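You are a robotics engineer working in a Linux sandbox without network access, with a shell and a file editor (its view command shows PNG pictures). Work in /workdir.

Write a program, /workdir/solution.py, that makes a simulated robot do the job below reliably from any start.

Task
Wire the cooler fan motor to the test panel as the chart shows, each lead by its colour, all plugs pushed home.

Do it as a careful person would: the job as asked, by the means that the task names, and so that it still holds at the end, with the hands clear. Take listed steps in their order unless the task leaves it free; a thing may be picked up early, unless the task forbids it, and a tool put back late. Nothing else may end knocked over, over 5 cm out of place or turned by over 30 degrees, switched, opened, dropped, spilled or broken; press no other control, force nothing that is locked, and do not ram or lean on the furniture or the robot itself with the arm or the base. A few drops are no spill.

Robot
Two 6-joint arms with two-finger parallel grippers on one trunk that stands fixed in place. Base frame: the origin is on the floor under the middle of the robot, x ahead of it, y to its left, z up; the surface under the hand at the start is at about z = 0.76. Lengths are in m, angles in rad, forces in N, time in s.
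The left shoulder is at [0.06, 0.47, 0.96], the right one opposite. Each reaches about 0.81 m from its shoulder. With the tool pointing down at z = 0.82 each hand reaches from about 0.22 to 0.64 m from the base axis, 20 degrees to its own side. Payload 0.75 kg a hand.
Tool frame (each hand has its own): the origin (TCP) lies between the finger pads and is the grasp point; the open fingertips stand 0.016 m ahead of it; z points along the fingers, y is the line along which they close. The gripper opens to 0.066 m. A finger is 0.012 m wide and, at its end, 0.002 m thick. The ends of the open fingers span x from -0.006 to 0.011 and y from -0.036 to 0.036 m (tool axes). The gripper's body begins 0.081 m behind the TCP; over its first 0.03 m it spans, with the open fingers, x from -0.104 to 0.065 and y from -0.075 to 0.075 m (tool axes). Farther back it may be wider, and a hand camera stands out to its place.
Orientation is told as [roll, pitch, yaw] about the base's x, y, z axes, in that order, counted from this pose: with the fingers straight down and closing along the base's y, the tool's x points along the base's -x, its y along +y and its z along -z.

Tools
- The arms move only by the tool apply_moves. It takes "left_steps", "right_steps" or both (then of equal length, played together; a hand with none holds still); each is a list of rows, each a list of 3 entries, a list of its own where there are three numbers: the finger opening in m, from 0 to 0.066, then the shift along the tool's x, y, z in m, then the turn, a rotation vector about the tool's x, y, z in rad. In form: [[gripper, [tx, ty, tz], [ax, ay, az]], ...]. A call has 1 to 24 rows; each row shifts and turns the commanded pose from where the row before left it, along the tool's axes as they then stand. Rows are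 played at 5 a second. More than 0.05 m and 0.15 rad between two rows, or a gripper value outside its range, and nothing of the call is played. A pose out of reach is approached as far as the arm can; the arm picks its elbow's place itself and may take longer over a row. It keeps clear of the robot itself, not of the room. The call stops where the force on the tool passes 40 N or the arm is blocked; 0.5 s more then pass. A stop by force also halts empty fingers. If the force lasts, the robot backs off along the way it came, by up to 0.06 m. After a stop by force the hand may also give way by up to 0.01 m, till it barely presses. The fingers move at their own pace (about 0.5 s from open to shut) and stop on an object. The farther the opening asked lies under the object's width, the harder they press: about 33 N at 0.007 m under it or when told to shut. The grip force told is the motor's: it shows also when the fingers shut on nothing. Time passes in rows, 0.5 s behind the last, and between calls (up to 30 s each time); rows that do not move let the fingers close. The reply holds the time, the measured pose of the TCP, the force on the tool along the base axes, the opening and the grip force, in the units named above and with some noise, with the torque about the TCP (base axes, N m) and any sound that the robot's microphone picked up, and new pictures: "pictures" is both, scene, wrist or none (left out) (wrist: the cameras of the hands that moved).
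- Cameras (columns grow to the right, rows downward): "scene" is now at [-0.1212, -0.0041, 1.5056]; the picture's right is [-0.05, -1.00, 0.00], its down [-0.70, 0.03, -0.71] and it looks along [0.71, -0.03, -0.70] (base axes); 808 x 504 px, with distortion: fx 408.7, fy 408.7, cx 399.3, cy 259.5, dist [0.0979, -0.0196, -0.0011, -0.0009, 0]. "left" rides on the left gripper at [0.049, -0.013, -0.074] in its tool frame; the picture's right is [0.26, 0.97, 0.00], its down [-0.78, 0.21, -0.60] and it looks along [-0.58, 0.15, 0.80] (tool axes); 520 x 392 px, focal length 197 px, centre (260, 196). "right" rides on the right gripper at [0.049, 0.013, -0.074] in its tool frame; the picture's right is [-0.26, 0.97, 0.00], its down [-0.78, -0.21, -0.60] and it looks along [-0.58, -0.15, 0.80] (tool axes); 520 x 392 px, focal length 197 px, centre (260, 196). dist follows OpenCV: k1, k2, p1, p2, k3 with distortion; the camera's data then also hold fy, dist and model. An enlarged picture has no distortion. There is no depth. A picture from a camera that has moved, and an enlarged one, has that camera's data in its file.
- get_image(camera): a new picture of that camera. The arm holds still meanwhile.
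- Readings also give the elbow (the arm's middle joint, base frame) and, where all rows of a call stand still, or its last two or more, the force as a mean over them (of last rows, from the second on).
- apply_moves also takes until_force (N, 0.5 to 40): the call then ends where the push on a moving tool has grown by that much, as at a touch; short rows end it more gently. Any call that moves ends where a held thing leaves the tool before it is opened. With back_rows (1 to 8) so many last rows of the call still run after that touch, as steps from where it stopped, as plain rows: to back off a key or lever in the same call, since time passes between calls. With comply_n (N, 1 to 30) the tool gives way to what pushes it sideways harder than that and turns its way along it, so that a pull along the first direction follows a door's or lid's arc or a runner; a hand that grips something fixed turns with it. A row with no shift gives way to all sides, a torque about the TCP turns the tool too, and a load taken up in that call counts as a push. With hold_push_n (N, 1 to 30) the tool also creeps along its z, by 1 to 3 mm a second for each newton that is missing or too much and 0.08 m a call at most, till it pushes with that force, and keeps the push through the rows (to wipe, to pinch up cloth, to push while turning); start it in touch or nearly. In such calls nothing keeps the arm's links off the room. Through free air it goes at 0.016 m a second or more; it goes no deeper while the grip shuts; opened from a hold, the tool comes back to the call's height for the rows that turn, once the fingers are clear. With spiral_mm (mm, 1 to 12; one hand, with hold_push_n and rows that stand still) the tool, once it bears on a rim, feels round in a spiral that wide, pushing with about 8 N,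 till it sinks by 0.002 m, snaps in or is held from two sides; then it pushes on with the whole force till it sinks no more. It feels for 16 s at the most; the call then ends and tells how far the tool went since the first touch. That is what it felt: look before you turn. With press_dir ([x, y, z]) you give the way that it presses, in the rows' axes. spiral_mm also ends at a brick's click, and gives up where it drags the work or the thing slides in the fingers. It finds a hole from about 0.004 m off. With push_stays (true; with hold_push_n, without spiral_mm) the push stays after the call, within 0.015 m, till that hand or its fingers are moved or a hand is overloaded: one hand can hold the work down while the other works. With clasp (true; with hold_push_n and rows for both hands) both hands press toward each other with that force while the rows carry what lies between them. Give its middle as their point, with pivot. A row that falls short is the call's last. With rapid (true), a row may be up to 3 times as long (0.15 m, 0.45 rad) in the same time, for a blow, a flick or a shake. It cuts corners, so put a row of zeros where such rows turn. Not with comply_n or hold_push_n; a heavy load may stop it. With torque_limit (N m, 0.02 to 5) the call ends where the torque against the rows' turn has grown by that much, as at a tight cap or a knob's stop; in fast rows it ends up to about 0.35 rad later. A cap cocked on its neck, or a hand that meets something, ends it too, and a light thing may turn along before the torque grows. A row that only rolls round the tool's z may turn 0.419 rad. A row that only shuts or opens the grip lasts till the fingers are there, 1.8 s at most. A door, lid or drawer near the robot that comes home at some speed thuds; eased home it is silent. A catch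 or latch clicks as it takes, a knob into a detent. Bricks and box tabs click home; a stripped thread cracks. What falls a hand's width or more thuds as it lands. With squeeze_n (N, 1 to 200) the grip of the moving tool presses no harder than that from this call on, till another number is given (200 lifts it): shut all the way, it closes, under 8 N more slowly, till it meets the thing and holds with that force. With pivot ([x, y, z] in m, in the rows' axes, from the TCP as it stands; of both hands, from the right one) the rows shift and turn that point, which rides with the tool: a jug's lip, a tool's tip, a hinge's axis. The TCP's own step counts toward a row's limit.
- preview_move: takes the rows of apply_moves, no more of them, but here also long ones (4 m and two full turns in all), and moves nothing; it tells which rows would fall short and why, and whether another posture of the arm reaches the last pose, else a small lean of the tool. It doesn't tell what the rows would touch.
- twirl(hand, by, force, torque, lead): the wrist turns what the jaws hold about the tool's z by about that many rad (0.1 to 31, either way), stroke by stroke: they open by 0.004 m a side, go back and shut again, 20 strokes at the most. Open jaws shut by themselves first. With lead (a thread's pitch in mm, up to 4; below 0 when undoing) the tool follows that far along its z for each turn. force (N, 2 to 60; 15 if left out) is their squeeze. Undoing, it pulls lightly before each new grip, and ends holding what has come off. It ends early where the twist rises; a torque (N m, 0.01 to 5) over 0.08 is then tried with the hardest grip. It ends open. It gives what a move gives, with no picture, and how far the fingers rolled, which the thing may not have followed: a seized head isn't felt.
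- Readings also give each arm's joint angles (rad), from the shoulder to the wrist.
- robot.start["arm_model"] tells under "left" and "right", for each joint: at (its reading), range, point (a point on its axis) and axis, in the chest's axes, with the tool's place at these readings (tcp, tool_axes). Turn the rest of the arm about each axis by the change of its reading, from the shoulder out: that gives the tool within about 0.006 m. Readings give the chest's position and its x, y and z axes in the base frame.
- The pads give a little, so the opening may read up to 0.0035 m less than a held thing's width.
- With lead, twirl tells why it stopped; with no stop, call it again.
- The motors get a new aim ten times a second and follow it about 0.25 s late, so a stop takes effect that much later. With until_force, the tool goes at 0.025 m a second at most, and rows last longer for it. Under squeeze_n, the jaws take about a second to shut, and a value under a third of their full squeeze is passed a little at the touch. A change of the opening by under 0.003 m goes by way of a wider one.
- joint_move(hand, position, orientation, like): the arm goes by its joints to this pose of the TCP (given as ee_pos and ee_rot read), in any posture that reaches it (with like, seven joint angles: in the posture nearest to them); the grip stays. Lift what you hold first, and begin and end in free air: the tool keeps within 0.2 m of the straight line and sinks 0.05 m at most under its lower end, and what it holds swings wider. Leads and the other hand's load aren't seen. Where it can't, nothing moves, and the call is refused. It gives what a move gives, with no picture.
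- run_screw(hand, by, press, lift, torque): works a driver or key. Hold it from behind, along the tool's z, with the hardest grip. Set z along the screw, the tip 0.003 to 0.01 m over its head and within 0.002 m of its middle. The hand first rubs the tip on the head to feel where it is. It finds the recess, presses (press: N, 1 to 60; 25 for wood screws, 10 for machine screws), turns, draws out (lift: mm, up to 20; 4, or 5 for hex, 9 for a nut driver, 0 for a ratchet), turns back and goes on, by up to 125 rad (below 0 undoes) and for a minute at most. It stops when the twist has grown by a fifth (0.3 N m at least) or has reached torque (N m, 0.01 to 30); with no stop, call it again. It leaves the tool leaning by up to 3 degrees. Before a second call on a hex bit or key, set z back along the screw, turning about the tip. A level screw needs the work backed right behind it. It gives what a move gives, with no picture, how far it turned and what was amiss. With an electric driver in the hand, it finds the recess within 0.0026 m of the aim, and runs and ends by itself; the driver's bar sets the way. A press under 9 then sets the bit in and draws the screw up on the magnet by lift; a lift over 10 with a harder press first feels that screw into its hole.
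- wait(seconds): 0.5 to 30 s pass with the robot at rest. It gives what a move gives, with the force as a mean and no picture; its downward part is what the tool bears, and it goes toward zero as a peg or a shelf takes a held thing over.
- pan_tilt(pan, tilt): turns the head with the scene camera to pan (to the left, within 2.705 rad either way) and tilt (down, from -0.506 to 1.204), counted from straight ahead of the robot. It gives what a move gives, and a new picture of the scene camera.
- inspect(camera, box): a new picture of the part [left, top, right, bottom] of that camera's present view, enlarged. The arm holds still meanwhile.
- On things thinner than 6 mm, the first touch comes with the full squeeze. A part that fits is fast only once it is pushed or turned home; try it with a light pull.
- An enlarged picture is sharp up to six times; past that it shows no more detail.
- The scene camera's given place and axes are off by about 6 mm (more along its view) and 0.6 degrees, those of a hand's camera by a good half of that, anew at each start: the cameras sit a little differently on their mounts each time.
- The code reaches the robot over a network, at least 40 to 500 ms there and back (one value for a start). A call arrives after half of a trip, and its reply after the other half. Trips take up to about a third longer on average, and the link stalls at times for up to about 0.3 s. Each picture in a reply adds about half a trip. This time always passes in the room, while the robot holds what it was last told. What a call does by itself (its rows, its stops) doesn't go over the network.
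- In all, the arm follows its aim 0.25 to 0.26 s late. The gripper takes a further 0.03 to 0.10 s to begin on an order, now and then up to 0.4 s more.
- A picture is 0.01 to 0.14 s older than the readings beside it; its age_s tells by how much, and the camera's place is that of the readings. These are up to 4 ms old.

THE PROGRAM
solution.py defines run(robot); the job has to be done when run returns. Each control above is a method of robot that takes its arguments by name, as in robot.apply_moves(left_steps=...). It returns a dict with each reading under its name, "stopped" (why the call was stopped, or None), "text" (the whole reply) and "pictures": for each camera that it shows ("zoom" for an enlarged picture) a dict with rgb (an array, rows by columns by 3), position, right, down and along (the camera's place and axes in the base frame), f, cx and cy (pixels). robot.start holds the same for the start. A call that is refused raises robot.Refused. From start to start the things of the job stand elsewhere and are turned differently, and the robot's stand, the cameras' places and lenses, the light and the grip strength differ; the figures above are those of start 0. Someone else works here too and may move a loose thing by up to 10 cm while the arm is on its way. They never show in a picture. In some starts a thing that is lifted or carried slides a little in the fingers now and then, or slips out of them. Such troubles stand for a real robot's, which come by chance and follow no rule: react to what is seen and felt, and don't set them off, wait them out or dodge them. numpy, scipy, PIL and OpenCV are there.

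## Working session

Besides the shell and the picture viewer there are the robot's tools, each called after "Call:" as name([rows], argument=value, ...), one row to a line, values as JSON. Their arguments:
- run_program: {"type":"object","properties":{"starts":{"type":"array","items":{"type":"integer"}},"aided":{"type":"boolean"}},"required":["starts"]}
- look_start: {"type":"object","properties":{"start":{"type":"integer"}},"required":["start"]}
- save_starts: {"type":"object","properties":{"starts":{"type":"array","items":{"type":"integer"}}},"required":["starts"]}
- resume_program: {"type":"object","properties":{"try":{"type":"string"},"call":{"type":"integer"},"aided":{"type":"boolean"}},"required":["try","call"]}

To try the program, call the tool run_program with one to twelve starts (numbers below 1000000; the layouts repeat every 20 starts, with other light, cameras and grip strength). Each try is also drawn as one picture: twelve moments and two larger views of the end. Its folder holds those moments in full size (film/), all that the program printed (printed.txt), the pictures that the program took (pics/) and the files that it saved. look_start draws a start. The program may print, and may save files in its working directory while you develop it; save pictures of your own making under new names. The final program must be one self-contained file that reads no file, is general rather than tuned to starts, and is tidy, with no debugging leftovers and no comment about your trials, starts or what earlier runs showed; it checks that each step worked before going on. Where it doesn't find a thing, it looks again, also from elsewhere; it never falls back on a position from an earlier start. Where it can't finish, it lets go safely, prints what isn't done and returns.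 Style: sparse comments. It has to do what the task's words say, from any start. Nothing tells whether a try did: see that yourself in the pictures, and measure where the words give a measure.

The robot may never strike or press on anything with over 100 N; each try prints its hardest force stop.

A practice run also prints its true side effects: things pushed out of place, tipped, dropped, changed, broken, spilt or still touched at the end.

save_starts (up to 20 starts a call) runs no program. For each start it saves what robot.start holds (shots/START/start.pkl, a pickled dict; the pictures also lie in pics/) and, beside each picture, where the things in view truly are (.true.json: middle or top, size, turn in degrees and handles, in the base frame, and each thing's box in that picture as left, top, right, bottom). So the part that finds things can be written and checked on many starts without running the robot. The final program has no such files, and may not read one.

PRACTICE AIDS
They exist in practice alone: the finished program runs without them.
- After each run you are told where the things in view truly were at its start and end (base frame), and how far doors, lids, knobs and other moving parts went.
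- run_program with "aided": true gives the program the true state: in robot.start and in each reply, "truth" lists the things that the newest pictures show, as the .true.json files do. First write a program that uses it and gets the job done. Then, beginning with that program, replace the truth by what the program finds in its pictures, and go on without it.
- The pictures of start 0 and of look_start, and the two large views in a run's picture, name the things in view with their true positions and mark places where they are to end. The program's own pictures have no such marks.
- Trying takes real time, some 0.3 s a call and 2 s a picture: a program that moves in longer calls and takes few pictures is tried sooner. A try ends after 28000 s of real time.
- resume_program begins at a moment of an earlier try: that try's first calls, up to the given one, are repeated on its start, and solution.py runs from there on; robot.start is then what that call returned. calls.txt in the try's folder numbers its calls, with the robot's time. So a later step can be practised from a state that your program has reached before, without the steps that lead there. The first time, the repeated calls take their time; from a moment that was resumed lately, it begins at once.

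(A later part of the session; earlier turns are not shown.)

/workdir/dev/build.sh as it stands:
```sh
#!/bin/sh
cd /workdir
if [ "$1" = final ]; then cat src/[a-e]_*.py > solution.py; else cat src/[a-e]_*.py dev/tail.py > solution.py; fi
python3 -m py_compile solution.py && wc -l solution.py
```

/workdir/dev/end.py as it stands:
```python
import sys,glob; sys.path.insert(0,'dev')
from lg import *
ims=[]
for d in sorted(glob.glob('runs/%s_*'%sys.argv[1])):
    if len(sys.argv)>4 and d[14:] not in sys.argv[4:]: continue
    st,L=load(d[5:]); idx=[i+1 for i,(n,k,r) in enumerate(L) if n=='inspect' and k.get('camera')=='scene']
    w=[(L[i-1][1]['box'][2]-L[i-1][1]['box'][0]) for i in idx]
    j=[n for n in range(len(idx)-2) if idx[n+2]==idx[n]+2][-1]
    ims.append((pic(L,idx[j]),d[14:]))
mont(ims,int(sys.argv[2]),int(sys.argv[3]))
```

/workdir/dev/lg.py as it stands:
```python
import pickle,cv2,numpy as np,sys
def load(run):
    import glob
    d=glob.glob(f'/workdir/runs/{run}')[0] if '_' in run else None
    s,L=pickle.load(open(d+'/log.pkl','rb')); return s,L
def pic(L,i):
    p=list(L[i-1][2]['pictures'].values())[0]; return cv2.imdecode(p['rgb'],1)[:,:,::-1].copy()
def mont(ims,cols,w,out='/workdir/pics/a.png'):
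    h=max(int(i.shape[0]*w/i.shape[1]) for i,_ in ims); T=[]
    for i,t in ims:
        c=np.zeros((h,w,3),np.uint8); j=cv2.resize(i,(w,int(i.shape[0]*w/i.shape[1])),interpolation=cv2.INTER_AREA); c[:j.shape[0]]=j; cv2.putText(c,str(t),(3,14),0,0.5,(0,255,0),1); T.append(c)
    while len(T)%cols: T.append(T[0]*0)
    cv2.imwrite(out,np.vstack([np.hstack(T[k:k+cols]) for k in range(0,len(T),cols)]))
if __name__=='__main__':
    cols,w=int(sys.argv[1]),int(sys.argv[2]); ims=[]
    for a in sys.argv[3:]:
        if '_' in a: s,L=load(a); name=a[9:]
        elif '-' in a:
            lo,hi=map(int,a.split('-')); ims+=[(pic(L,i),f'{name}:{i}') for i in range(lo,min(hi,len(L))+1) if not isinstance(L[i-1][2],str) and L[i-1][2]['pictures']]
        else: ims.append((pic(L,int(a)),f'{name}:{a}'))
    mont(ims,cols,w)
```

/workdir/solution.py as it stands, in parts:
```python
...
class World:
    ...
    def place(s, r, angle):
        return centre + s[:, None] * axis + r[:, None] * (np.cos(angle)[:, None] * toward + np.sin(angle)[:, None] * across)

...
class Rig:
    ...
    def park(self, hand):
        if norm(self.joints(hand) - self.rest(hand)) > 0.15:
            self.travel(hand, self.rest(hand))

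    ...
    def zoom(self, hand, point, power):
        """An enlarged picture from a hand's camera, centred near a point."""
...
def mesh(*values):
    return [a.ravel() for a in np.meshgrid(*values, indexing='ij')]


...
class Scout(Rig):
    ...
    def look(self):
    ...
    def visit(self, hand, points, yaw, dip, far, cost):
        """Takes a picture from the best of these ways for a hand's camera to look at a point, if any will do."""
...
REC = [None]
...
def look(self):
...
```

Call:
run_program(starts=[140,141,142,143,144,145,146,147,148,149,150,151], aided=false)

```text
start 140: the program ran to its end; ended at 642 s after 389 calls; force stops 0; side effects: none; picture: runs/022_start140/film.png
truly, at the start (base frame, m): red test lead middle [0.353, -0.424, 0.763]; red banana plug middle [0.338, -0.328, 0.766], turned -6.0 degrees; red banana plug middle [0.382, -0.332, 0.766], turned -6.0 degrees; yellow test lead middle [0.369, 0.282, 0.762]; yellow banana plug middle [0.346, 0.143, 0.766], turned -1.0 degrees; yellow banana plug middle [0.39, 0.143, 0.766], turned -1.0 degrees; blue test lead middle [0.505, 0.413, 0.762]; blue banana plug middle [0.441, 0.31, 0.766], turned -22.0 degrees; blue banana plug middle [0.482, 0.294, 0.766], turned -22.0 degrees; black test lead middle [0.55, -0.406, 0.763]; black banana plug middle [0.541, -0.3, 0.766], turned -8.0 degrees; black banana plug middle [0.584, -0.306, 0.766], turned -8.0 degrees; wiring chart middle [0.535, -0.118, 0.926], turned -89.0 degrees; cooler fan motor middle [0.495, 0.141, 0.843], turned -86.0 degrees; fan test panel middle [0.515, -0.118, 0.797], turned -89.0 degrees; green motor cover middle [0.675, 0.075, 0.778], turned 90.0 degrees
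truly, at the end (base frame, m): red test lead middle [0.348, -0.204, 0.785]; red banana plug middle [0.441, -0.182, 0.802], turned -86.0 degrees; red banana plug middle [0.441, -0.224, 0.802], turned -84.0 degrees; yellow test lead middle [0.339, 0.015, 0.784]; yellow banana plug middle [0.415, 0.176, 0.802], turned -134.0 degrees; yellow banana plug middle [0.439, -0.14, 0.802], turned -91.0 degrees; blue test lead middle [0.328, 0.02, 0.788]; blue banana plug middle [0.439, -0.098, 0.802], turned -90.0 degrees; blue banana plug middle [0.418, 0.136, 0.802], turned -91.0 degrees; black test lead middle [0.33, 0.03, 0.787]; black banana plug middle [0.42, 0.096, 0.802], turned 113.0 degrees; black banana plug middle [0.439, -0.014, 0.802], turned 89.0 degrees; oil can middle [0.6, -0.56, 0.853], turned 90.0 degrees; binding thread reel middle [0.605, -0.43, 0.785], turned 90.0 degrees

start 141: the program ran to its end; ended at 683 s after 426 calls; force stops 0; side effects: none; picture: runs/022_start141/film.png
truly, at the start (base frame, m): red test lead middle [0.325, -0.432, 0.763]; red banana plug middle [0.281, -0.346, 0.766], turned 12.0 degrees; red banana plug middle [0.324, -0.336, 0.766], turned 12.0 degrees; yellow test lead middle [0.333, 0.343, 0.762]; yellow banana plug middle [0.296, 0.206, 0.766], turned -7.0 degrees; yellow banana plug middle [0.34, 0.201, 0.766], turned -7.0 degrees; blue test lead middle [0.454, 0.316, 0.762]; blue banana plug middle [0.439, 0.195, 0.766], turned 2.0 degrees; blue banana plug middle [0.483, 0.198, 0.766], turned 2.0 degrees; black test lead middle [0.45, -0.462, 0.763]; black banana plug middle [0.425, -0.358, 0.766], turned 1.0 degrees; black banana plug middle [0.469, -0.357, 0.766], turned 1.0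 degrees; cooler fan motor middle [0.385, 0.053, 0.843], turned -88.0 degrees; wiring chart middle [0.466, -0.174, 0.926], turned -96.0 degrees; fan test panel middle [0.446, -0.172, 0.797], turned -96.0 degrees; green motor cover middle [0.625, 0.025, 0.778], turned 90.0 degrees
truly, at the end (base frame, m): red test lead middle [0.272, -0.24, 0.786]; red banana plug middle [0.366, -0.228, 0.802], turned -94.0 degrees; red banana plug middle [0.362, -0.269, 0.802], turned 42.0 degrees; yellow test lead middle [0.237, -0.052, 0.759]; yellow banana plug middle [0.369, -0.186, 0.802], turned -96.0 degrees; yellow banana plug middle [0.323, 0.093, 0.802], turned -131.0 degrees; blue test lead middle [0.246, -0.053, 0.77]; blue banana plug middle [0.373, -0.144, 0.802], turned -97.0 degrees; blue banana plug middle [0.323, 0.053, 0.802], turned 101.0 degrees; black test lead middle [0.26, -0.04, 0.778]; black banana plug middle [0.325, 0.013, 0.802], turned 89.0 degrees; black banana plug middle [0.383, -0.061, 0.802], turned 84.0 degrees; wiring chart middle [0.466, -0.174, 0.926], turned -96.0 degrees; binding thread reel middle [0.555, -0.48, 0.785], turned 90.0 degrees; oil can middle [0.55, -0.61, 0.853], turned 90.0 degrees; fan test panel middle [0.446, -0.172, 0.797], turned -96.0 degrees

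start 142: the program ran to its end; ended at 859 s after 565 calls; force stops 0; side effects: none; picture: runs/022_start142/film.png
truly, at the start (base frame, m): red test lead middle [0.25, -0.328, 0.763]; red banana plug middle [0.247, -0.231, 0.766], turned -13.0 degrees; red banana plug middle [0.29, -0.24, 0.766], turned -13.0 degrees; yellow test lead middle [0.248, 0.434, 0.762]; yellow banana plug middle [0.243, 0.293, 0.766], turned 6.0 degrees; yellow banana plug middle [0.286, 0.298, 0.766], turned 6.0 degrees; blue test lead middle [0.401, 0.42, 0.762]; blue banana plug middle [0.411, 0.299, 0.766], turned 14.0 degrees; blue banana plug middle [0.453, 0.31, 0.766], turned 14.0 degrees; black test lead middle [0.454, -0.386, 0.763]; black banana plug middle [0.387, -0.303, 0.766], turned 26.0 degrees; black banana plug middle [0.426, -0.283, 0.766], turned 26.0 degrees; wiring chart middle [0.41, -0.084, 0.926], turned -90.0 degrees; cooler fan motor middle [0.376, 0.146, 0.843], turned -88.0 degrees; fan test panel middle [0.391, -0.083, 0.797], turned -90.0 degrees; green motor cover middle [0.575, 0.125, 0.778], turned 90.0 degrees
truly, at the end (base frame, m): red test lead middle [0.247, -0.164, 0.787]; red banana plug middle [0.341, -0.144, 0.802], turned -88.0 degrees; red banana plug middle [0.339, -0.187, 0.802], turned -85.0 degrees; yellow test lead middle [0.223, 0.04, 0.783]; yellow banana plug middle [0.34, -0.102, 0.802], turned -91.0 degrees; yellow banana plug middle [0.33, 0.184, 0.802], turned 117.0 degrees; blue test lead middle [0.234, 0.05, 0.792]; blue banana plug middle [0.342, -0.06, 0.802], turned -91.0 degrees; blue banana plug middle [0.332, 0.144, 0.802], turned -148.0 degrees; black test lead middle [0.237, 0.055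, 0.785]; black banana plug middle [0.333, 0.104, 0.802], turned -86.0 degrees; black banana plug middle [0.343, 0.023, 0.802], turned 88.0 degrees; oil can middle [0.501, -0.512, 0.853], turned 90.0 degrees; binding thread reel middle [0.505, -0.38, 0.785], turned 90.0 degrees; cooler fan motor middle [0.409, 0.147, 0.843], turned -88.0 degrees; wiring chart middle [0.434, -0.082, 0.926], turned -91.0 degrees

start 143: the program ran to its end; ended at 926 s after 580 calls; force stops 0; side effects: none; picture: runs/022_start143/film.png
truly, at the start (base frame, m): red test lead middle [0.197, -0.325, 0.762]; red banana plug middle [0.238, -0.237, 0.766], turned -42.0 degrees; red banana plug middle [0.272, -0.264, 0.766], turned -39.0 degrees; yellow test lead middle [0.283, 0.377, 0.762]; yellow banana plug middle [0.283, 0.239, 0.766], turned 2.0 degrees; yellow banana plug middle [0.327, 0.241, 0.766], turned 9.0 degrees; blue test lead middle [0.334, 0.434, 0.762]; blue banana plug middle [0.319, 0.313, 0.766], turned 42.0 degrees; blue banana plug middle [0.363, 0.316, 0.766], turned 3.0 degrees; black test lead middle [0.35, -0.357, 0.763]; black banana plug middle [0.371, -0.252, 0.766], turned -24.0 degrees; black banana plug middle [0.411, -0.27, 0.766], turned -24.0 degrees; wiring chart middle [0.41, -0.042, 0.926], turned -100.0 degrees; fan test panel middle [0.39, -0.038, 0.797], turned -100.0 degrees; cooler fan motor middle [0.428, 0.194, 0.843], turned -87.0 degrees; binding thread reel middle [0.505, -0.38, 0.785], turned 90.0 degrees
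truly, at the end (base frame, m): red test lead middle [0.241, -0.123, 0.789]; red banana plug middle [0.329, -0.142, 0.802], turned -94.0 degrees; red banana plug middle [0.332, -0.1, 0.802], turned 124.0 degrees; yellow test lead middle [0.247, 0.086, 0.788]; yellow banana plug middle [0.356, 0.231, 0.802], turned 104.0 degrees; yellow banana plug middle [0.335, -0.058, 0.802], turned 86.0 degrees; blue test lead middle [0.241, 0.094, 0.782]; blue banana plug middle [0.338, -0.017, 0.802], turned 97.0 degrees; blue banana plug middle [0.357, 0.191, 0.802], turned 116.0 degrees; black test lead middle [0.25, 0.112, 0.784]; black banana plug middle [0.358, 0.151, 0.802], turned -22.0 degrees; black banana plug middle [0.344, 0.067, 0.802], turned 85.0 degrees; oil can middle [0.5, -0.51, 0.853], turned 90.0 degrees; binding thread reel middle [0.505, -0.38, 0.785], turned 90.0 degrees; cooler fan motor middle [0.435, 0.194, 0.843], turned -88.0 degrees; blue lead wire middle [0.571, -0.47, 0.761]

start 144: the program ran to its end; ended at 595 s after 382 calls; force stops 0; side effects: none; picture: runs/022_start144/film.png
truly, at the start (base frame, m): red test lead middle [0.422, -0.425, 0.763]; red banana plug middle [0.396, -0.332, 0.766], turned 1.0 degrees; red banana plug middle [0.44, -0.33, 0.766], turned 1.0 degrees; yellow test lead middle [0.501, 0.351, 0.762]; yellow banana plug middle [0.415, 0.238, 0.766], turned -28.0 degrees; yellow banana plug middle [0.453, 0.217, 0.766], turned -29.0 degrees; blue test lead middle [0.384, 0.242, 0.765]; blue banana plug middle [0.406, 0.123, 0.766], turned 21.0 degrees; blue banana plug middle [0.446, 0.141, 0.766], turned 21.0 degrees; black test lead middle [0.608, -0.461, 0.763]; black banana plug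 middle [0.559, -0.369, 0.766], turned 21.0 degrees; black banana plug middle [0.6, -0.353, 0.766], turned 21.0 degrees; wiring chart middle [0.574, -0.14, 0.926], turned -96.0 degrees; cooler fan motor middle [0.569, 0.1, 0.843], turned -94.0 degrees; fan test panel middle [0.554, -0.138, 0.797], turned -96.0 degrees
truly, at the end (base frame, m): red test lead middle [0.378, -0.203, 0.786]; red banana plug middle [0.473, -0.192, 0.802], turned -53.0 degrees; red banana plug middle [0.468, -0.234, 0.802], turned 37.0 degrees; yellow test lead middle [0.372, 0.006, 0.774]; yellow banana plug middle [0.477, -0.15, 0.802], turned -136.0 degrees; yellow banana plug middle [0.494, 0.145, 0.802], turned 121.0 degrees; blue test lead middle [0.382, 0.008, 0.779]; blue banana plug middle [0.482, -0.109, 0.802], turned -166.0 degrees; blue banana plug middle [0.491, 0.105, 0.802], turned 112.0 degrees; black test lead middle [0.391, 0.03, 0.783]; black banana plug middle [0.489, 0.065, 0.802], turned -88.0 degrees; black banana plug middle [0.492, -0.026, 0.802], turned 83.0 degrees; wiring chart middle [0.574, -0.14, 0.926], turned -96.0 degrees

start 145: the program ran to its end; ended at 598 s after 354 calls; force stops 0; side effects: none; picture: runs/022_start145/film.png
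truly, at the start (base frame, m): red test lead middle [0.354, -0.327, 0.763]; red banana plug middle [0.348, -0.23, 0.766], turned -11.0 degrees; red banana plug middle [0.392, -0.238, 0.766], turned -11.0 degrees; yellow test lead middle [0.463, 0.397, 0.766]; yellow banana plug middle [0.362, 0.301, 0.766], turned -36.0 degrees; yellow banana plug middle [0.397, 0.275, 0.766], turned -37.0 degrees; blue test lead middle [0.401, 0.462, 0.762]; blue banana plug middle [0.451, 0.352, 0.766], turned 35.0 degrees; blue banana plug middle [0.487, 0.377, 0.766], turned 32.0 degrees; black test lead middle [0.418, -0.41, 0.763]; black banana plug middle [0.446, -0.308, 0.766], turned -29.0 degrees; black banana plug middle [0.485, -0.328, 0.766], turned -29.0 degrees; wiring chart middle [0.525, -0.044, 0.926], turned -80.0 degrees; cooler fan motor middle [0.512, 0.186, 0.843], turned -83.0 degrees; fan test panel middle [0.505, -0.048, 0.797], turned -80.0 degrees
truly, at the end (base frame, m): red test lead middle [0.356, -0.162, 0.785]; red banana plug middle [0.442, -0.124, 0.802], turned -75.0 degrees; red banana plug middle [0.451, -0.165, 0.801], turned -71.0 degrees; yellow test lead middle [0.32, 0.058, 0.774]; yellow banana plug middle [0.435, -0.082, 0.802], turned -87.0 degrees; yellow banana plug middle [0.431, 0.217, 0.802], turned 106.0 degrees; blue test lead middle [0.329, 0.062, 0.778]; blue banana plug middle [0.427, -0.041, 0.802], turned -88.0 degrees; blue banana plug middle [0.436, 0.177, 0.802], turned 103.0 degrees; black test lead middle [0.329, 0.089, 0.782]; black banana plug middle [0.441, 0.137, 0.802], turned -87.0 degrees; black banana plug middle [0.413, 0.042, 0.802], turned 99.0 degrees; oil can middle [0.6, -0.51, 0.853], turned 90.0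 degrees; binding thread reel middle [0.605, -0.38, 0.785], turned 90.0 degrees; cooler fan motor middle [0.512, 0.186, 0.843], turned -83.0 degrees

start 146: the program ran to its end; ended at 666 s after 382 calls; force stops 0; side effects: none; picture: runs/022_start146/film.png
truly, at the start (base frame, m): red test lead middle [0.331, -0.378, 0.763]; red banana plug middle [0.307, -0.284, 0.766], turned -1.0 degrees; red banana plug middle [0.351, -0.283, 0.766], turned -1.0 degrees; yellow test lead middle [0.411, 0.431, 0.762]; yellow banana plug middle [0.313, 0.33, 0.766], turned -36.0 degrees; yellow banana plug middle [0.349, 0.304, 0.766], turned -31.0 degrees; blue test lead middle [0.478, 0.459, 0.764]; blue banana plug middle [0.46, 0.34, 0.766], turned -6.0 degrees; blue banana plug middle [0.495, 0.339, 0.766], turned 1.0 degrees; black test lead middle [0.497, -0.343, 0.763]; black banana plug middle [0.471, -0.24, 0.766], turned 1.0 degrees; black banana plug middle [0.515, -0.238, 0.766], turned 1.0 degrees; wiring chart middle [0.483, -0.035, 0.926], turned -86.0 degrees; cooler fan motor middle [0.465, 0.185, 0.843], turned -90.0 degrees; fan test panel middle [0.463, -0.036, 0.797], turned -86.0 degrees; green motor cover middle [0.625, 0.125, 0.778], turned 90.0 degrees
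truly, at the end (base frame, m): red test lead middle [0.303, -0.133, 0.785]; red banana plug middle [0.394, -0.105, 0.802], turned 16.0 degrees; red banana plug middle [0.397, -0.147, 0.801], turned 60.0 degrees; yellow test lead middle [0.275, 0.082, 0.782]; yellow banana plug middle [0.39, -0.063, 0.802], turned -81.0 degrees; yellow banana plug middle [0.388, 0.225, 0.802], turned -107.0 degrees; blue test lead middle [0.285, 0.092, 0.793]; blue banana plug middle [0.387, -0.021, 0.802], turned -86.0 degrees; blue banana plug middle [0.387, 0.185, 0.802], turned -104.0 degrees; black test lead middle [0.283, 0.098, 0.789]; black banana plug middle [0.388, 0.145, 0.802], turned -91.0 degrees; black banana plug middle [0.381, 0.063, 0.802], turned 94.0 degrees; oil can middle [0.55, -0.51, 0.853], turned 90.0 degrees; binding thread reel middle [0.555, -0.38, 0.785], turned 90.0 degrees; cooler fan motor middle [0.465, 0.185, 0.843], turned -90.0 degrees
truly, parts that move: grey motor shaft turns from 0 (shut) to 360 (open) degrees: 0.1 at the start, 0.1 to 0.1 on the way, 0.1 at the end

start 147: the program ran to its end; ended at 564 s after 354 calls; force stops 0; side effects: none; picture: runs/022_start147/film.png
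truly, at the start (base frame, m): red test lead middle [0.385, -0.371, 0.763]; red banana plug middle [0.366, -0.276, 0.766], turned -4.0 degrees; red banana plug middle [0.41, -0.277, 0.766], turned -4.0 degrees; yellow test lead middle [0.417, 0.366, 0.762]; yellow banana plug middle [0.354, 0.239, 0.766], turned -19.0 degrees; yellow banana plug middle [0.396, 0.226, 0.766], turned -19.0 degrees; blue test lead middle [0.537, 0.437, 0.762]; blue banana plug middle [0.473, 0.333, 0.766], turned -22.0 degrees; blue banana plug middle [0.514, 0.317, 0.766], turned -22.0 degrees; black test lead middle [0.562, -0.366, 0.763]; black banana plug middle [0.578, -0.261, 0.766], turned -22.0 degrees; black banana plug middle [0.619, -0.276, 0.766], turned -22.0 degrees; wiring chart middle [0.503, -0.039, 0.926], turned -78.0 degrees; fan test panel middle [0.484, -0.043, 0.797], turned -78.0 degrees; cooler fan motor middle [0.502, 0.198, 0.843], turned -98.0 degrees; green motor cover middle [0.675, 0.125, 0.778], turned 90.0 degrees
truly, at the end (base frame, m): red test lead middle [0.337, -0.16, 0.785]; red banana plug middle [0.423, -0.12, 0.802], turned -74.0 degrees; red banana plug middle [0.431, -0.161, 0.801], turned -69.0 degrees; yellow test lead middle [0.342, 0.086, 0.782]; yellow banana plug middle [0.431, 0.248, 0.802], turned 109.0 degrees; yellow banana plug middle [0.415, -0.078, 0.802], turned -81.0 degrees; blue test lead middle [0.322, 0.089, 0.777]; blue banana plug middle [0.407, -0.037, 0.802], turned 132.0 degrees; blue banana plug middle [0.425, 0.209, 0.802], turned -100.0 degrees; black test lead middle [0.311, 0.112, 0.777]; black banana plug middle [0.42, 0.169, 0.802], turned -113.0 degrees; black banana plug middle [0.389, 0.045, 0.802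], turned 98.0 degrees; oil can middle [0.6, -0.51, 0.853], turned 90.0 degrees; cooler fan motor middle [0.502, 0.198, 0.843], turned -98.0 degrees; binding thread reel middle [0.605, -0.38, 0.785], turned 90.0 degrees

start 148: the program ran to its end; ended at 768 s after 379 calls; force stops 0; side effects: none; picture: runs/022_start148/film.png
truly, at the start (base frame, m): red test lead middle [0.4, -0.41, 0.763]; red banana plug middle [0.335, -0.338, 0.766], turned 28.0 degrees; red banana plug middle [0.373, -0.316, 0.766], turned 28.0 degrees; yellow test lead middle [0.397, 0.283, 0.762]; yellow banana plug middle [0.349, 0.15, 0.766], turned -12.0 degrees; yellow banana plug middle [0.392, 0.142, 0.766], turned -12.0 degrees; blue test lead middle [0.459, 0.415, 0.762]; blue banana plug middle [0.462, 0.294, 0.766], turned 11.0 degrees; blue banana plug middle [0.505, 0.303, 0.766], turned 11.0 degrees; black test lead middle [0.619, -0.447, 0.763]; black banana plug middle [0.546, -0.369, 0.766], turned 29.0 degrees; black banana plug middle [0.584, -0.347, 0.766], turned 29.0 degrees; wiring chart middle [0.553, -0.096, 0.926], turned -89.0 degrees; fan test panel middle [0.534, -0.096, 0.797], turned -89.0 degrees; cooler fan motor middle [0.525, 0.148, 0.843], turned -95.0 degrees
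truly, at the end (base frame, m): red test lead middle [0.368, -0.186, 0.785]; red banana plug middle [0.46, -0.161, 0.802], turned 11.0 degrees; red banana plug middle [0.462, -0.203, 0.802], turned -78.0 degrees; yellow test lead middle [0.356, 0.05, 0.795]; yellow banana plug middle [0.46, -0.119, 0.802], turned -87.0 degrees; yellow banana plug middle [0.45, 0.194, 0.802], turned 93.0 degrees; blue test lead middle [0.362, 0.055, 0.793]; blue banana plug middle [0.458, -0.077, 0.802], turned -88.0 degrees; blue banana plug middle [0.448, 0.154, 0.802], turned 81.0 degrees; black test lead middle [0.35, 0.057, 0.787]; black banana plug middle [0.445, 0.115, 0.802], turned -97.0 degrees; black banana plug middle [0.456, 0.007, 0.802], turned 91.0 degrees; oil can middle [0.6, -0.561, 0.853], turned 90.0 degrees; binding thread reel middle [0.605, -0.43, 0.785], turned 90.0 degrees

start 149: the program ran to its end; ended at 816 s after 583 calls; force stops 0; side effects: none; picture: runs/022_start149/film.png
truly, at the start (base frame, m): red test lead middle [0.298, -0.473, 0.763]; red banana plug middle [0.25, -0.389, 0.766], turned 15.0 degrees; red banana plug middle [0.292, -0.376, 0.766], turned 15.0 degrees; yellow test lead middle [0.295, 0.193, 0.762]; yellow banana plug middle [0.258, 0.057, 0.766], turned -7.0 degrees; yellow banana plug middle [0.302, 0.052, 0.766], turned -7.0 degrees; blue test lead middle [0.42, 0.378, 0.762]; blue banana plug middle [0.389, 0.261, 0.766], turned -6.0 degrees; blue banana plug middle [0.432, 0.257, 0.766], turned -6.0 degrees; black test lead middle [0.389, -0.45, 0.763]; black banana plug middle [0.415, -0.347, 0.766], turned -27.0 degrees; black banana plug middle [0.455, -0.367, 0.766], turned -27.0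 degrees; wiring chart middle [0.41, -0.147, 0.926], turned -85.0 degrees; cooler fan motor middle [0.406, 0.088, 0.843], turned -102.0 degrees; fan test panel middle [0.39, -0.148, 0.797], turned -85.0 degrees; green motor cover middle [0.575, 0.025, 0.778], turned 90.0 degrees
truly, at the end (base frame, m): red test lead middle [0.269, -0.251, 0.787]; red banana plug middle [0.357, -0.215, 0.802], turned -79.0 degrees; red banana plug middle [0.363, -0.257, 0.802], turned 135.0 degrees; yellow test lead middle [0.255, -0.013, 0.78]; yellow banana plug middle [0.353, -0.173, 0.802], turned 108.0 degrees; yellow banana plug middle [0.372, 0.136, 0.802], turned 160.0 degrees; blue test lead middle [0.256, -0.011, 0.781]; blue banana plug middle [0.346, -0.132, 0.802], turned -110.0 degrees; blue banana plug middle [0.364, 0.097, 0.802], turned -103.0 degrees; black test lead middle [0.247, 0.012, 0.784]; black banana plug middle [0.355, 0.058, 0.802], turned -153.0 degrees; black banana plug middle [0.335, -0.049, 0.802], turned 88.0 degrees; binding thread reel middle [0.505, -0.48, 0.785], turned 90.0 degrees; oil can middle [0.5, -0.61, 0.853], turned 90.0 degrees; wiring chart middle [0.44, -0.141, 0.926], turned -82.0 degrees; fan test panel middle [0.424, -0.143, 0.797], turned -82.0 degrees
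truly, parts that move: grey motor shaft turns from 0 (shut) to 360 (open) degrees: 0.1 at the start, 0.1 to 0.1 on the way, 0.1 at the end

start 150: the program ran to its end; ended at 744 s after 470 calls; force stops 0; side effects: tr yellow lead is still touched; picture: runs/022_start150/film.png
truly, at the start (base frame, m): red test lead middle [0.319, -0.449, 0.763]; red banana plug middle [0.285, -0.358, 0.766], turned 6.0 degrees; red banana plug middle [0.329, -0.353, 0.766], turned 6.0 degrees; yellow test lead middle [0.292, 0.259, 0.762]; yellow banana plug middle [0.223, 0.136, 0.766], turned -21.0 degrees; yellow banana plug middle [0.265, 0.121, 0.766], turned -21.0 degrees; blue test lead middle [0.471, 0.415, 0.762]; blue banana plug middle [0.403, 0.32, 0.766], turned -35.0 degrees; blue banana plug middle [0.439, 0.295, 0.766], turned -35.0 degrees; black test lead middle [0.456, -0.461, 0.763]; black banana plug middle [0.458, -0.357, 0.766], turned -9.0 degrees; black banana plug middle [0.502, -0.363, 0.766], turned -8.0 degrees; cooler fan motor middle [0.401, 0.117, 0.843], turned -95.0 degrees; wiring chart middle [0.427, -0.11, 0.926], turned -86.0 degrees; fan test panel middle [0.407, -0.111, 0.797], turned -86.0 degrees; green motor cover middle [0.575, 0.075, 0.778], turned 90.0 degrees
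truly, at the end (base frame, m): red test lead middle [0.256, -0.191, 0.787]; red banana plug middle [0.349, -0.17, 0.802], turned -88.0 degrees; red banana plug middle [0.349, -0.212, 0.802], turned 89.0 degrees; yellow test lead middle [0.241, 0.026, 0.792]; yellow banana plug middle [0.35, -0.128, 0.802], turned -84.0 degrees; yellow banana plug middle [0.362, 0.163, 0.802], turned 109.0 degrees; blue test lead middle [0.249, 0.019, 0.784]; blue banana plug middle [0.351, -0.086, 0.802], turned -121.0 degrees; blue banana plug middle [0.359, 0.123, 0.802], turned 120.0 degrees; black test lead middle [0.253, 0.047, 0.785]; black banana plug middle [0.355, 0.083, 0.802], turned -94.0 degrees; black banana plug middle [0.352, -0.002, 0.802], turned 87.0 degrees; oil can middle [0.5, -0.56, 0.853], turned 90.0 degrees; binding thread reel middle [0.502, -0.431, 0.785], turned 91.0 degrees; wiring chart middle [0.443, -0.108, 0.926], turned -91.0 degrees; blue lead wire middle [0.571, -0.52, 0.761]
truly, parts that move: grey motor shaft turns from 0 (shut) to 360 (open) degrees: 0.1 at the start, 0.1 to 0.1 on the way, 0.1 at the end

start 151: the program ran to its end; ended at 697 s after 468 calls; force stops 0; side effects: none; picture: runs/022_start151/film.png
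truly, at the start (base frame, m): red test lead middle [0.333, -0.4, 0.763]; red banana plug middle [0.279, -0.319, 0.766], turned 19.0 degrees; red banana plug middle [0.32, -0.304, 0.766], turned 19.0 degrees; yellow test lead middle [0.298, 0.283, 0.762]; yellow banana plug middle [0.273, 0.144, 0.766], turned -2.0 degrees; yellow banana plug middle [0.317, 0.143, 0.766], turned -2.0 degrees; blue test lead middle [0.451, 0.412, 0.762]; blue banana plug middle [0.387, 0.308, 0.766], turned -22.0 degrees; blue banana plug middle [0.428, 0.292, 0.766], turned -22.0 degrees; black test lead middle [0.556, -0.427, 0.763]; black banana plug middle [0.487, -0.347, 0.766], turned 27.0 degrees; black banana plug middle [0.525, -0.326, 0.766], turned 27.0 degrees; wiring chart middle [0.497, -0.129, 0.926], turned -89.0 degrees; fan test panel middle [0.478, -0.13, 0.797], turned -89.0 degrees; cooler fan motor middle [0.442, 0.109, 0.843], turned -86.0 degrees; binding thread reel middle [0.555, -0.43, 0.785], turned 90.0 degrees
truly, at the end (base frame, m): red test lead middle [0.312, -0.217, 0.785]; red banana plug middle [0.404, -0.194, 0.802], turned -85.0 degrees; red banana plug middle [0.405, -0.236, 0.802], turned -85.0 degrees; yellow test lead middle [0.279, -0.009, 0.79]; yellow banana plug middle [0.362, 0.143, 0.802], turned 100.0 degrees; yellow banana plug middle [0.403, -0.152, 0.802], turned -90.0 degrees; blue test lead middle [0.277, -0.007, 0.793]; blue banana plug middle [0.401, -0.11, 0.802], turned -95.0 degrees; blue banana plug middle [0.365, 0.103, 0.802], turned -152.0 degrees; black test lead middle [0.286, 0.004, 0.784]; black banana plug middle [0.368, 0.064, 0.802], turned -94.0 degrees; black banana plug middle [0.401, -0.026, 0.802],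 turned 83.0 degrees; oil can middle [0.55, -0.56, 0.853], turned 90.0 degrees; binding thread reel middle [0.555, -0.43, 0.785], turned 90.0 degrees; wiring chart middle [0.497, -0.129, 0.926], turned -89.0 degrees
the blue plug sits badly in the fingers
```

```bash
cd /workdir; ls dev; python3 dev/end.py 022 4 400; for s in 140 141 142 143 144 145 146 147 148 149 150 151; do echo $s $(grep -c "> insert" runs/022_start$s/trace.txt) $(grep "push (" runs/022_start$s/trace.txt | awk '{print $NF}' | tr '\n' ' '); done
```

```text
a1.py
a10.py
a11.py
a2.py
a3.py
a4.py
a5.py
a6.py
a7.py
a8.py
a9.py
b1.py
b2.py
bb.py
bb2.py
bl.py
blk.py
build.sh
cal.pkl
dp.py
ds.py
ds2.py
ds_016_start41.pkl
ds_016_start42.pkl
ds_016_start43.pkl
ds_016_start44.pkl
ds_016_start45.pkl
ds_016_start46.pkl
ds_016_start49.pkl
ds_016_start50.pkl
ds_016_start53.pkl
ds_016_start54.pkl
ds_016_start55.pkl
ds_016_start56.pkl
ds_018_start61.pkl
ds_018_start62.pkl
ds_018_start63.pkl
ds_018_start64.pkl
ds_018_start65.pkl
ds_018_start69.pkl
ds_018_start70.pkl
ds_018_start76.pkl
e1.py
e2.py
e3.py
e4.py
e5.py
e6.py
e7.py
e8.py
ed.py
end.py
evo.py
exp1.py
exp2.py
ext.py
f1.py
fake.py
fk.py
fk2.py
fr.py
fr2.py
fr3.py
fr_019_start80.pkl
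fr_019_start81.pkl
fr_019_start82.pkl
fr_019_start87.pkl
fr_019_start88.pkl
fr_019_start91.pkl
fr_019_start92.pkl
fr_019_start97.pkl
fr_019_start98.pkl
fr_019_start99.pkl
fs.py
ft.py
ft2.py
ft3.py
g1.py
g2.py
g3.py
g4.py
g5.py
g6.py
g7.py
g8.py
g9.py
h1.py
held.pkl
hs.py
hv.py
hv2.py
kin.py
lay.py
lay2.py
lay3.py
leads.py
lg.py
lib0.py
loops.py
lying.pkl
m1.py
mont.py
p1.py
pc.py
pk.sh
prev.npy
ps.py
ps2.py
pu.py
pu2.py
rp.py
rs.py
sn.py
sp.py
sp_019_start80.pkl
sp_019_start81.pkl
sp_019_start82.pkl
sp_019_start87.pkl
sp_019_start88.pkl
sp_019_start91.pkl
sp_019_start92.pkl
sp_019_start97.pkl
sp_019_start98.pkl
sp_019_start99.pkl
sp_020_start102.pkl
sp_020_start103.pkl
sp_020_start104.pkl
sp_020_start105.pkl
sp_020_start106.pkl
sp_020_start108.pkl
sp_020_start109.pkl
sp_020_start110.pkl
sp_020_start113.pkl
sp_020_start114.pkl
sp_020_start115.pkl
sp_020_start116.pkl
sq.py
st.py
su.py
t1.py
t2.py
t3.py
t4.py
t5.py
t6.py
t7.py
t8.py
t9.py
tail.py
td.py
td2.py
te.py
tk.py
tk2.py
tp1.py
tp2.py
tp3.py
tplan.py
tr.sh
ts.sh
tt.sh
tv1.py
vis0.py
vs.py
vs2.py
wl.py
x1.py
ym.py
140 8 home home home home home home home home
141 8 home home home home home home home home
142 8 home home home home stuck rim rim home home home home
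143 10 home home home home home home home home home home
144 8 home home home home home home home home
145 8 home home home home home home home home
146 8 home home home home home home home home
147 8 home home home home home home home home
148 8 home home home home home home home home
149 8 home home home home home home home rim stuck home
150 8 home home home home home home home home
151 10 home home home home home home home home home
```

View /workdir/runs/022_start150/film.png

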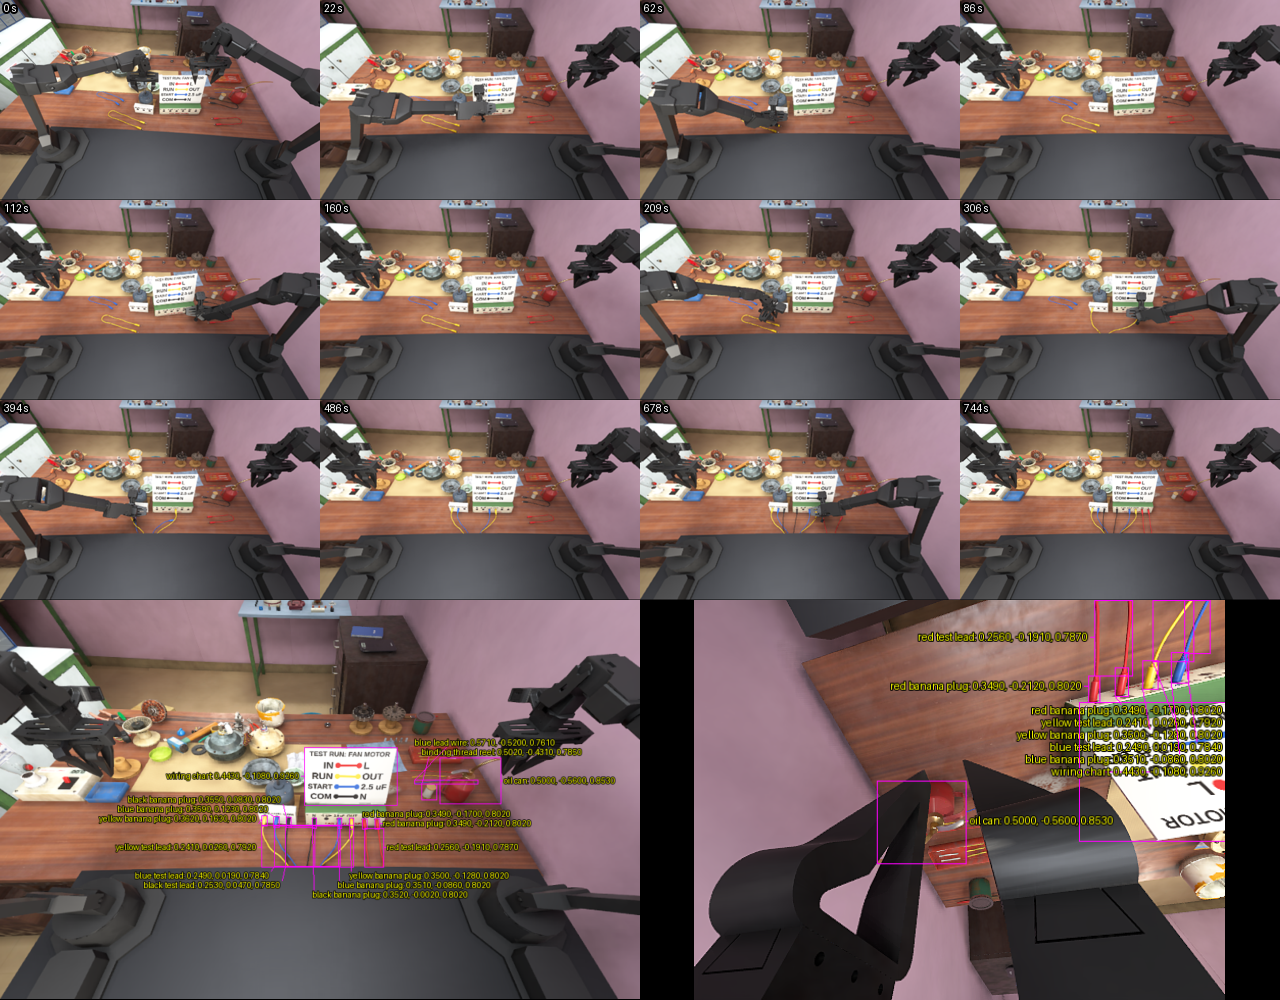

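```bash
cd /workdir; cat dev/rs.py; tail -5 runs/022_start150/calls.txt | cut -c1-150; cat dev/ed.py
```

```text
# rs.py RUN call exp.py : solution.py that takes up a job's state at that call
import sys,zlib,base64,os; sys.path.insert(0,'/workdir/dev')
from rp import *
run,n,exp=sys.argv[1],int(sys.argv[2]),sys.argv[3]
cache=f'/tmp/rs_{run}_{n}.pkl'
if not os.path.exists(cache):
    m,job,R=replay(run,None,n)
    def plain(v):
        if isinstance(v,np.ndarray): return ('A',v.tolist())
        if isinstance(v,dict): return {k:plain(x) for k,x in v.items() if k not in('truth','text')}
        if type(v).__name__=='Plug': return ('P',[plain(np.asarray(x)) for x in v])
        return v
    def lean(d): return plain(dict(d,pictures={c:dict(p,rgb=None) for c,p in d.get('pictures',{}).items()}))
    S=dict(start=lean(R.start),state=lean(job.state),scene=plain(dict(job.scene,rgb=None)),world=plain(dict(x=job.world.x,cov=job.world.cov,last=job.world.last)),
           job=plain({k:getattr(job,k) for k in('lag','opening','held','seated','located','hangs','steps','misses','colour')}))
    pickle.dump(S,open(cache,'wb'))
S=pickle.load(open(cache,'rb'))
src=''.join(open('/workdir/'+f).read() for f in sorted(glob.glob('src/[a-e]_*.py'))+['dev/tail.py'])
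src+='''
import zlib, base64
def _thaw(v):
    if isinstance(v, tuple) and v and v[0] == 'A': return np.array(v[1])
    if isinstance(v, tuple) and v and v[0] == 'P': return Plug(*[_thaw(x) for x in v[1]])
    if isinstance(v, dict): return {k: _thaw(x) for k, x in v.items()}
    return v
def _run(rec):
    S = _thaw(pickle.loads(zlib.decompress(base64.b64decode(%r))))
    for c, p in S['start']['pictures'].items(): p['rgb'] = np.zeros((504, 808, 3) if c == 'scene' else (392, 520, 3), np.uint8)
    S['scene']['rgb'] = np.zeros((504, 808, 3), np.uint8)
    rec.start = S['start']; job = Job(rec); job.state, job.scene = S['state'], S['scene']
    job.world.__dict__.update(S['world']); job.__dict__.update(S['job'])
    experiment(job)
'''%base64.b64encode(zlib.compress(pickle.dumps(S))).decode()
open('/workdir/solution.py','w').write(src+open(exp).read())
466 739.1 s apply_moves
467 742.6 s apply_moves
468 742.8 s inspect
469 743.1 s inspect
470 743.4 s inspect
def sub(f,a,b):
    f='/workdir/'+f; s=open(f).read(); assert s.count(a)==1,(f,a,s.count(a)); open(f,'w').write(s.replace(a,b))
def cut(f,a,b,new):
    f='/workdir/'+f; s=open(f).read(); i=s.index(a); j=s.index(b,i) if b else len(s); open(f,'w').write(s[:i]+new+s[j:])
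A,B,C,D,E='src/a_base.py','src/b_vision.py','src/c_motion.py','src/d_plan.py','src/e_job.py'
```

```bash
cd /workdir; cat > /tmp/x1.py <<'E'

def experiment(job):
    job.look()
    for hand, pt, yaws, dip, fars in (('left', [0.17, 0.05, 0.78], (-90, -95, -100, -105), 0.25, (0.28, 0.32, 0.36)),
                                      ('left', [0.17, 0.25, 0.78], (-120, -130, -140, -150), 0.35, (0.2, 0.24, 0.28)),
                                      ('left', [0.17, 0.05, 0.78], (-110, -120, -130), 0.6, (0.2, 0.24, 0.28)),
                                      ('right', [0.17, 0.0, 0.78], (90, 95, 100, 105), 0.25, (0.28, 0.32, 0.36))):
        yaw, far = mesh(np.radians(yaws), fars)
        v = job.visit(hand, np.array(pt), yaw, dip, far, 5 * far)
        print(hand, pt, len(v), [x.place.round(3) for x in v], len(REC[0].log))
        if v: job.zoom(hand, np.array(pt), 3)
        if hand == 'right' or dip == 0.6: job.park(hand)
E
python3 dev/rs.py 022_start150 467 /tmp/x1.py; tail -12 solution.py | cut -c1-100
```

```text
def experiment(job):
    job.look()
    for hand, pt, yaws, dip, fars in (('left', [0.17, 0.05, 0.78], (-90, -95, -100, -105), 0.25, (0.
                                      ('left', [0.17, 0.25, 0.78], (-120, -130, -140, -150), 0.35, (
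                                      ('left', [0.17, 0.05, 0.78], (-110, -120, -130), 0.6, (0.2, 0.
                                      ('right', [0.17, 0.0, 0.78], (90, 95, 100, 105), 0.25, (0.28, 
        yaw, far = mesh(np.radians(yaws), fars)
        v = job.visit(hand, np.array(pt), yaw, dip, far, 5 * far)
        print(hand, pt, len(v), [x.place.round(3) for x in v], len(REC[0].log))
        if v: job.zoom(hand, np.array(pt), 3)
        if hand == 'right' or dip == 0.6: job.park(hand)
```

Call:
resume_program(try="022_start150", call=467, aided=true)

```text
start 150: the program ran to its end; ended at 773 s after 21 calls; force stops 1, the hardest at 40 N; side effects: tr yellow lead is still touched; picture: runs/023_start150/film.png
truly, at the start (base frame, m): red test lead middle [0.319, -0.449, 0.763]; red banana plug middle [0.285, -0.358, 0.766], turned 6.0 degrees; red banana plug middle [0.329, -0.353, 0.766], turned 6.0 degrees; yellow test lead middle [0.292, 0.259, 0.762]; yellow banana plug middle [0.223, 0.136, 0.766], turned -21.0 degrees; yellow banana plug middle [0.265, 0.121, 0.766], turned -21.0 degrees; blue test lead middle [0.471, 0.415, 0.762]; blue banana plug middle [0.403, 0.32, 0.766], turned -35.0 degrees; blue banana plug middle [0.439, 0.295, 0.766], turned -35.0 degrees; black test lead middle [0.456, -0.461, 0.763]; black banana plug middle [0.458, -0.357, 0.766], turned -9.0 degrees; black banana plug middle [0.502, -0.363, 0.766], turned -8.0 degrees; cooler fan motor middle [0.401, 0.117, 0.843], turned -95.0 degrees; wiring chart middle [0.427, -0.11, 0.926], turned -86.0 degrees; fan test panel middle [0.407, -0.111, 0.797], turned -86.0 degrees; green motor cover middle [0.575, 0.075, 0.778], turned 90.0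 degrees
truly, at the end (base frame, m): red test lead middle [0.255, -0.196, 0.785]; red banana plug middle [0.347, -0.173, 0.802], turned -75.0 degrees; red banana plug middle [0.348, -0.215, 0.801], turned -11.0 degrees; yellow test lead middle [0.205, 0.122, 0.767]; yellow banana plug middle [0.32, 0.147, 0.766], turned 109.0 degrees; yellow banana plug middle [0.24, -0.029, 0.766], turned 21.0 degrees; blue test lead middle [0.471, 0.415, 0.762]; blue banana plug middle [0.403, 0.32, 0.766], turned -35.0 degrees; blue banana plug middle [0.439, 0.295, 0.766], turned -35.0 degrees; black test lead middle [0.244, 0.047, 0.766]; black banana plug middle [0.324, 0.023, 0.769], turned -160.0 degrees; black banana plug middle [0.335, 0.001, 0.766], turned -94.0 degrees; oil can middle [0.5, -0.56, 0.853], turned 90.0 degrees; binding thread reel middle [0.504, -0.431, 0.785], turned 91.0 degrees; wiring chart middle [0.443, -0.107, 0.926], turned -89.0 degrees; blue lead wire middle [0.571, -0.52, 0.761]
left [0.17, 0.05, 0.78] 1 [array([0.243, 0.319, 0.849])] 6
left [0.17, 0.25, 0.78] 1 [array([0.322, 0.375, 0.849])] 9
left [0.17, 0.05, 0.78] 1 [array([0.282, 0.183, 0.895])] 12
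right [0.17, 0.0, 0.78] 1 [array([ 0.236, -0.266,  0.85 ])] 18
```

```bash
cd /workdir; dev/build.sh; rm -rf src_022; cp -r src src_022; python3 dev/lg.py 3 520 023_start150 5-19
```

```text
1864 solution.py
```

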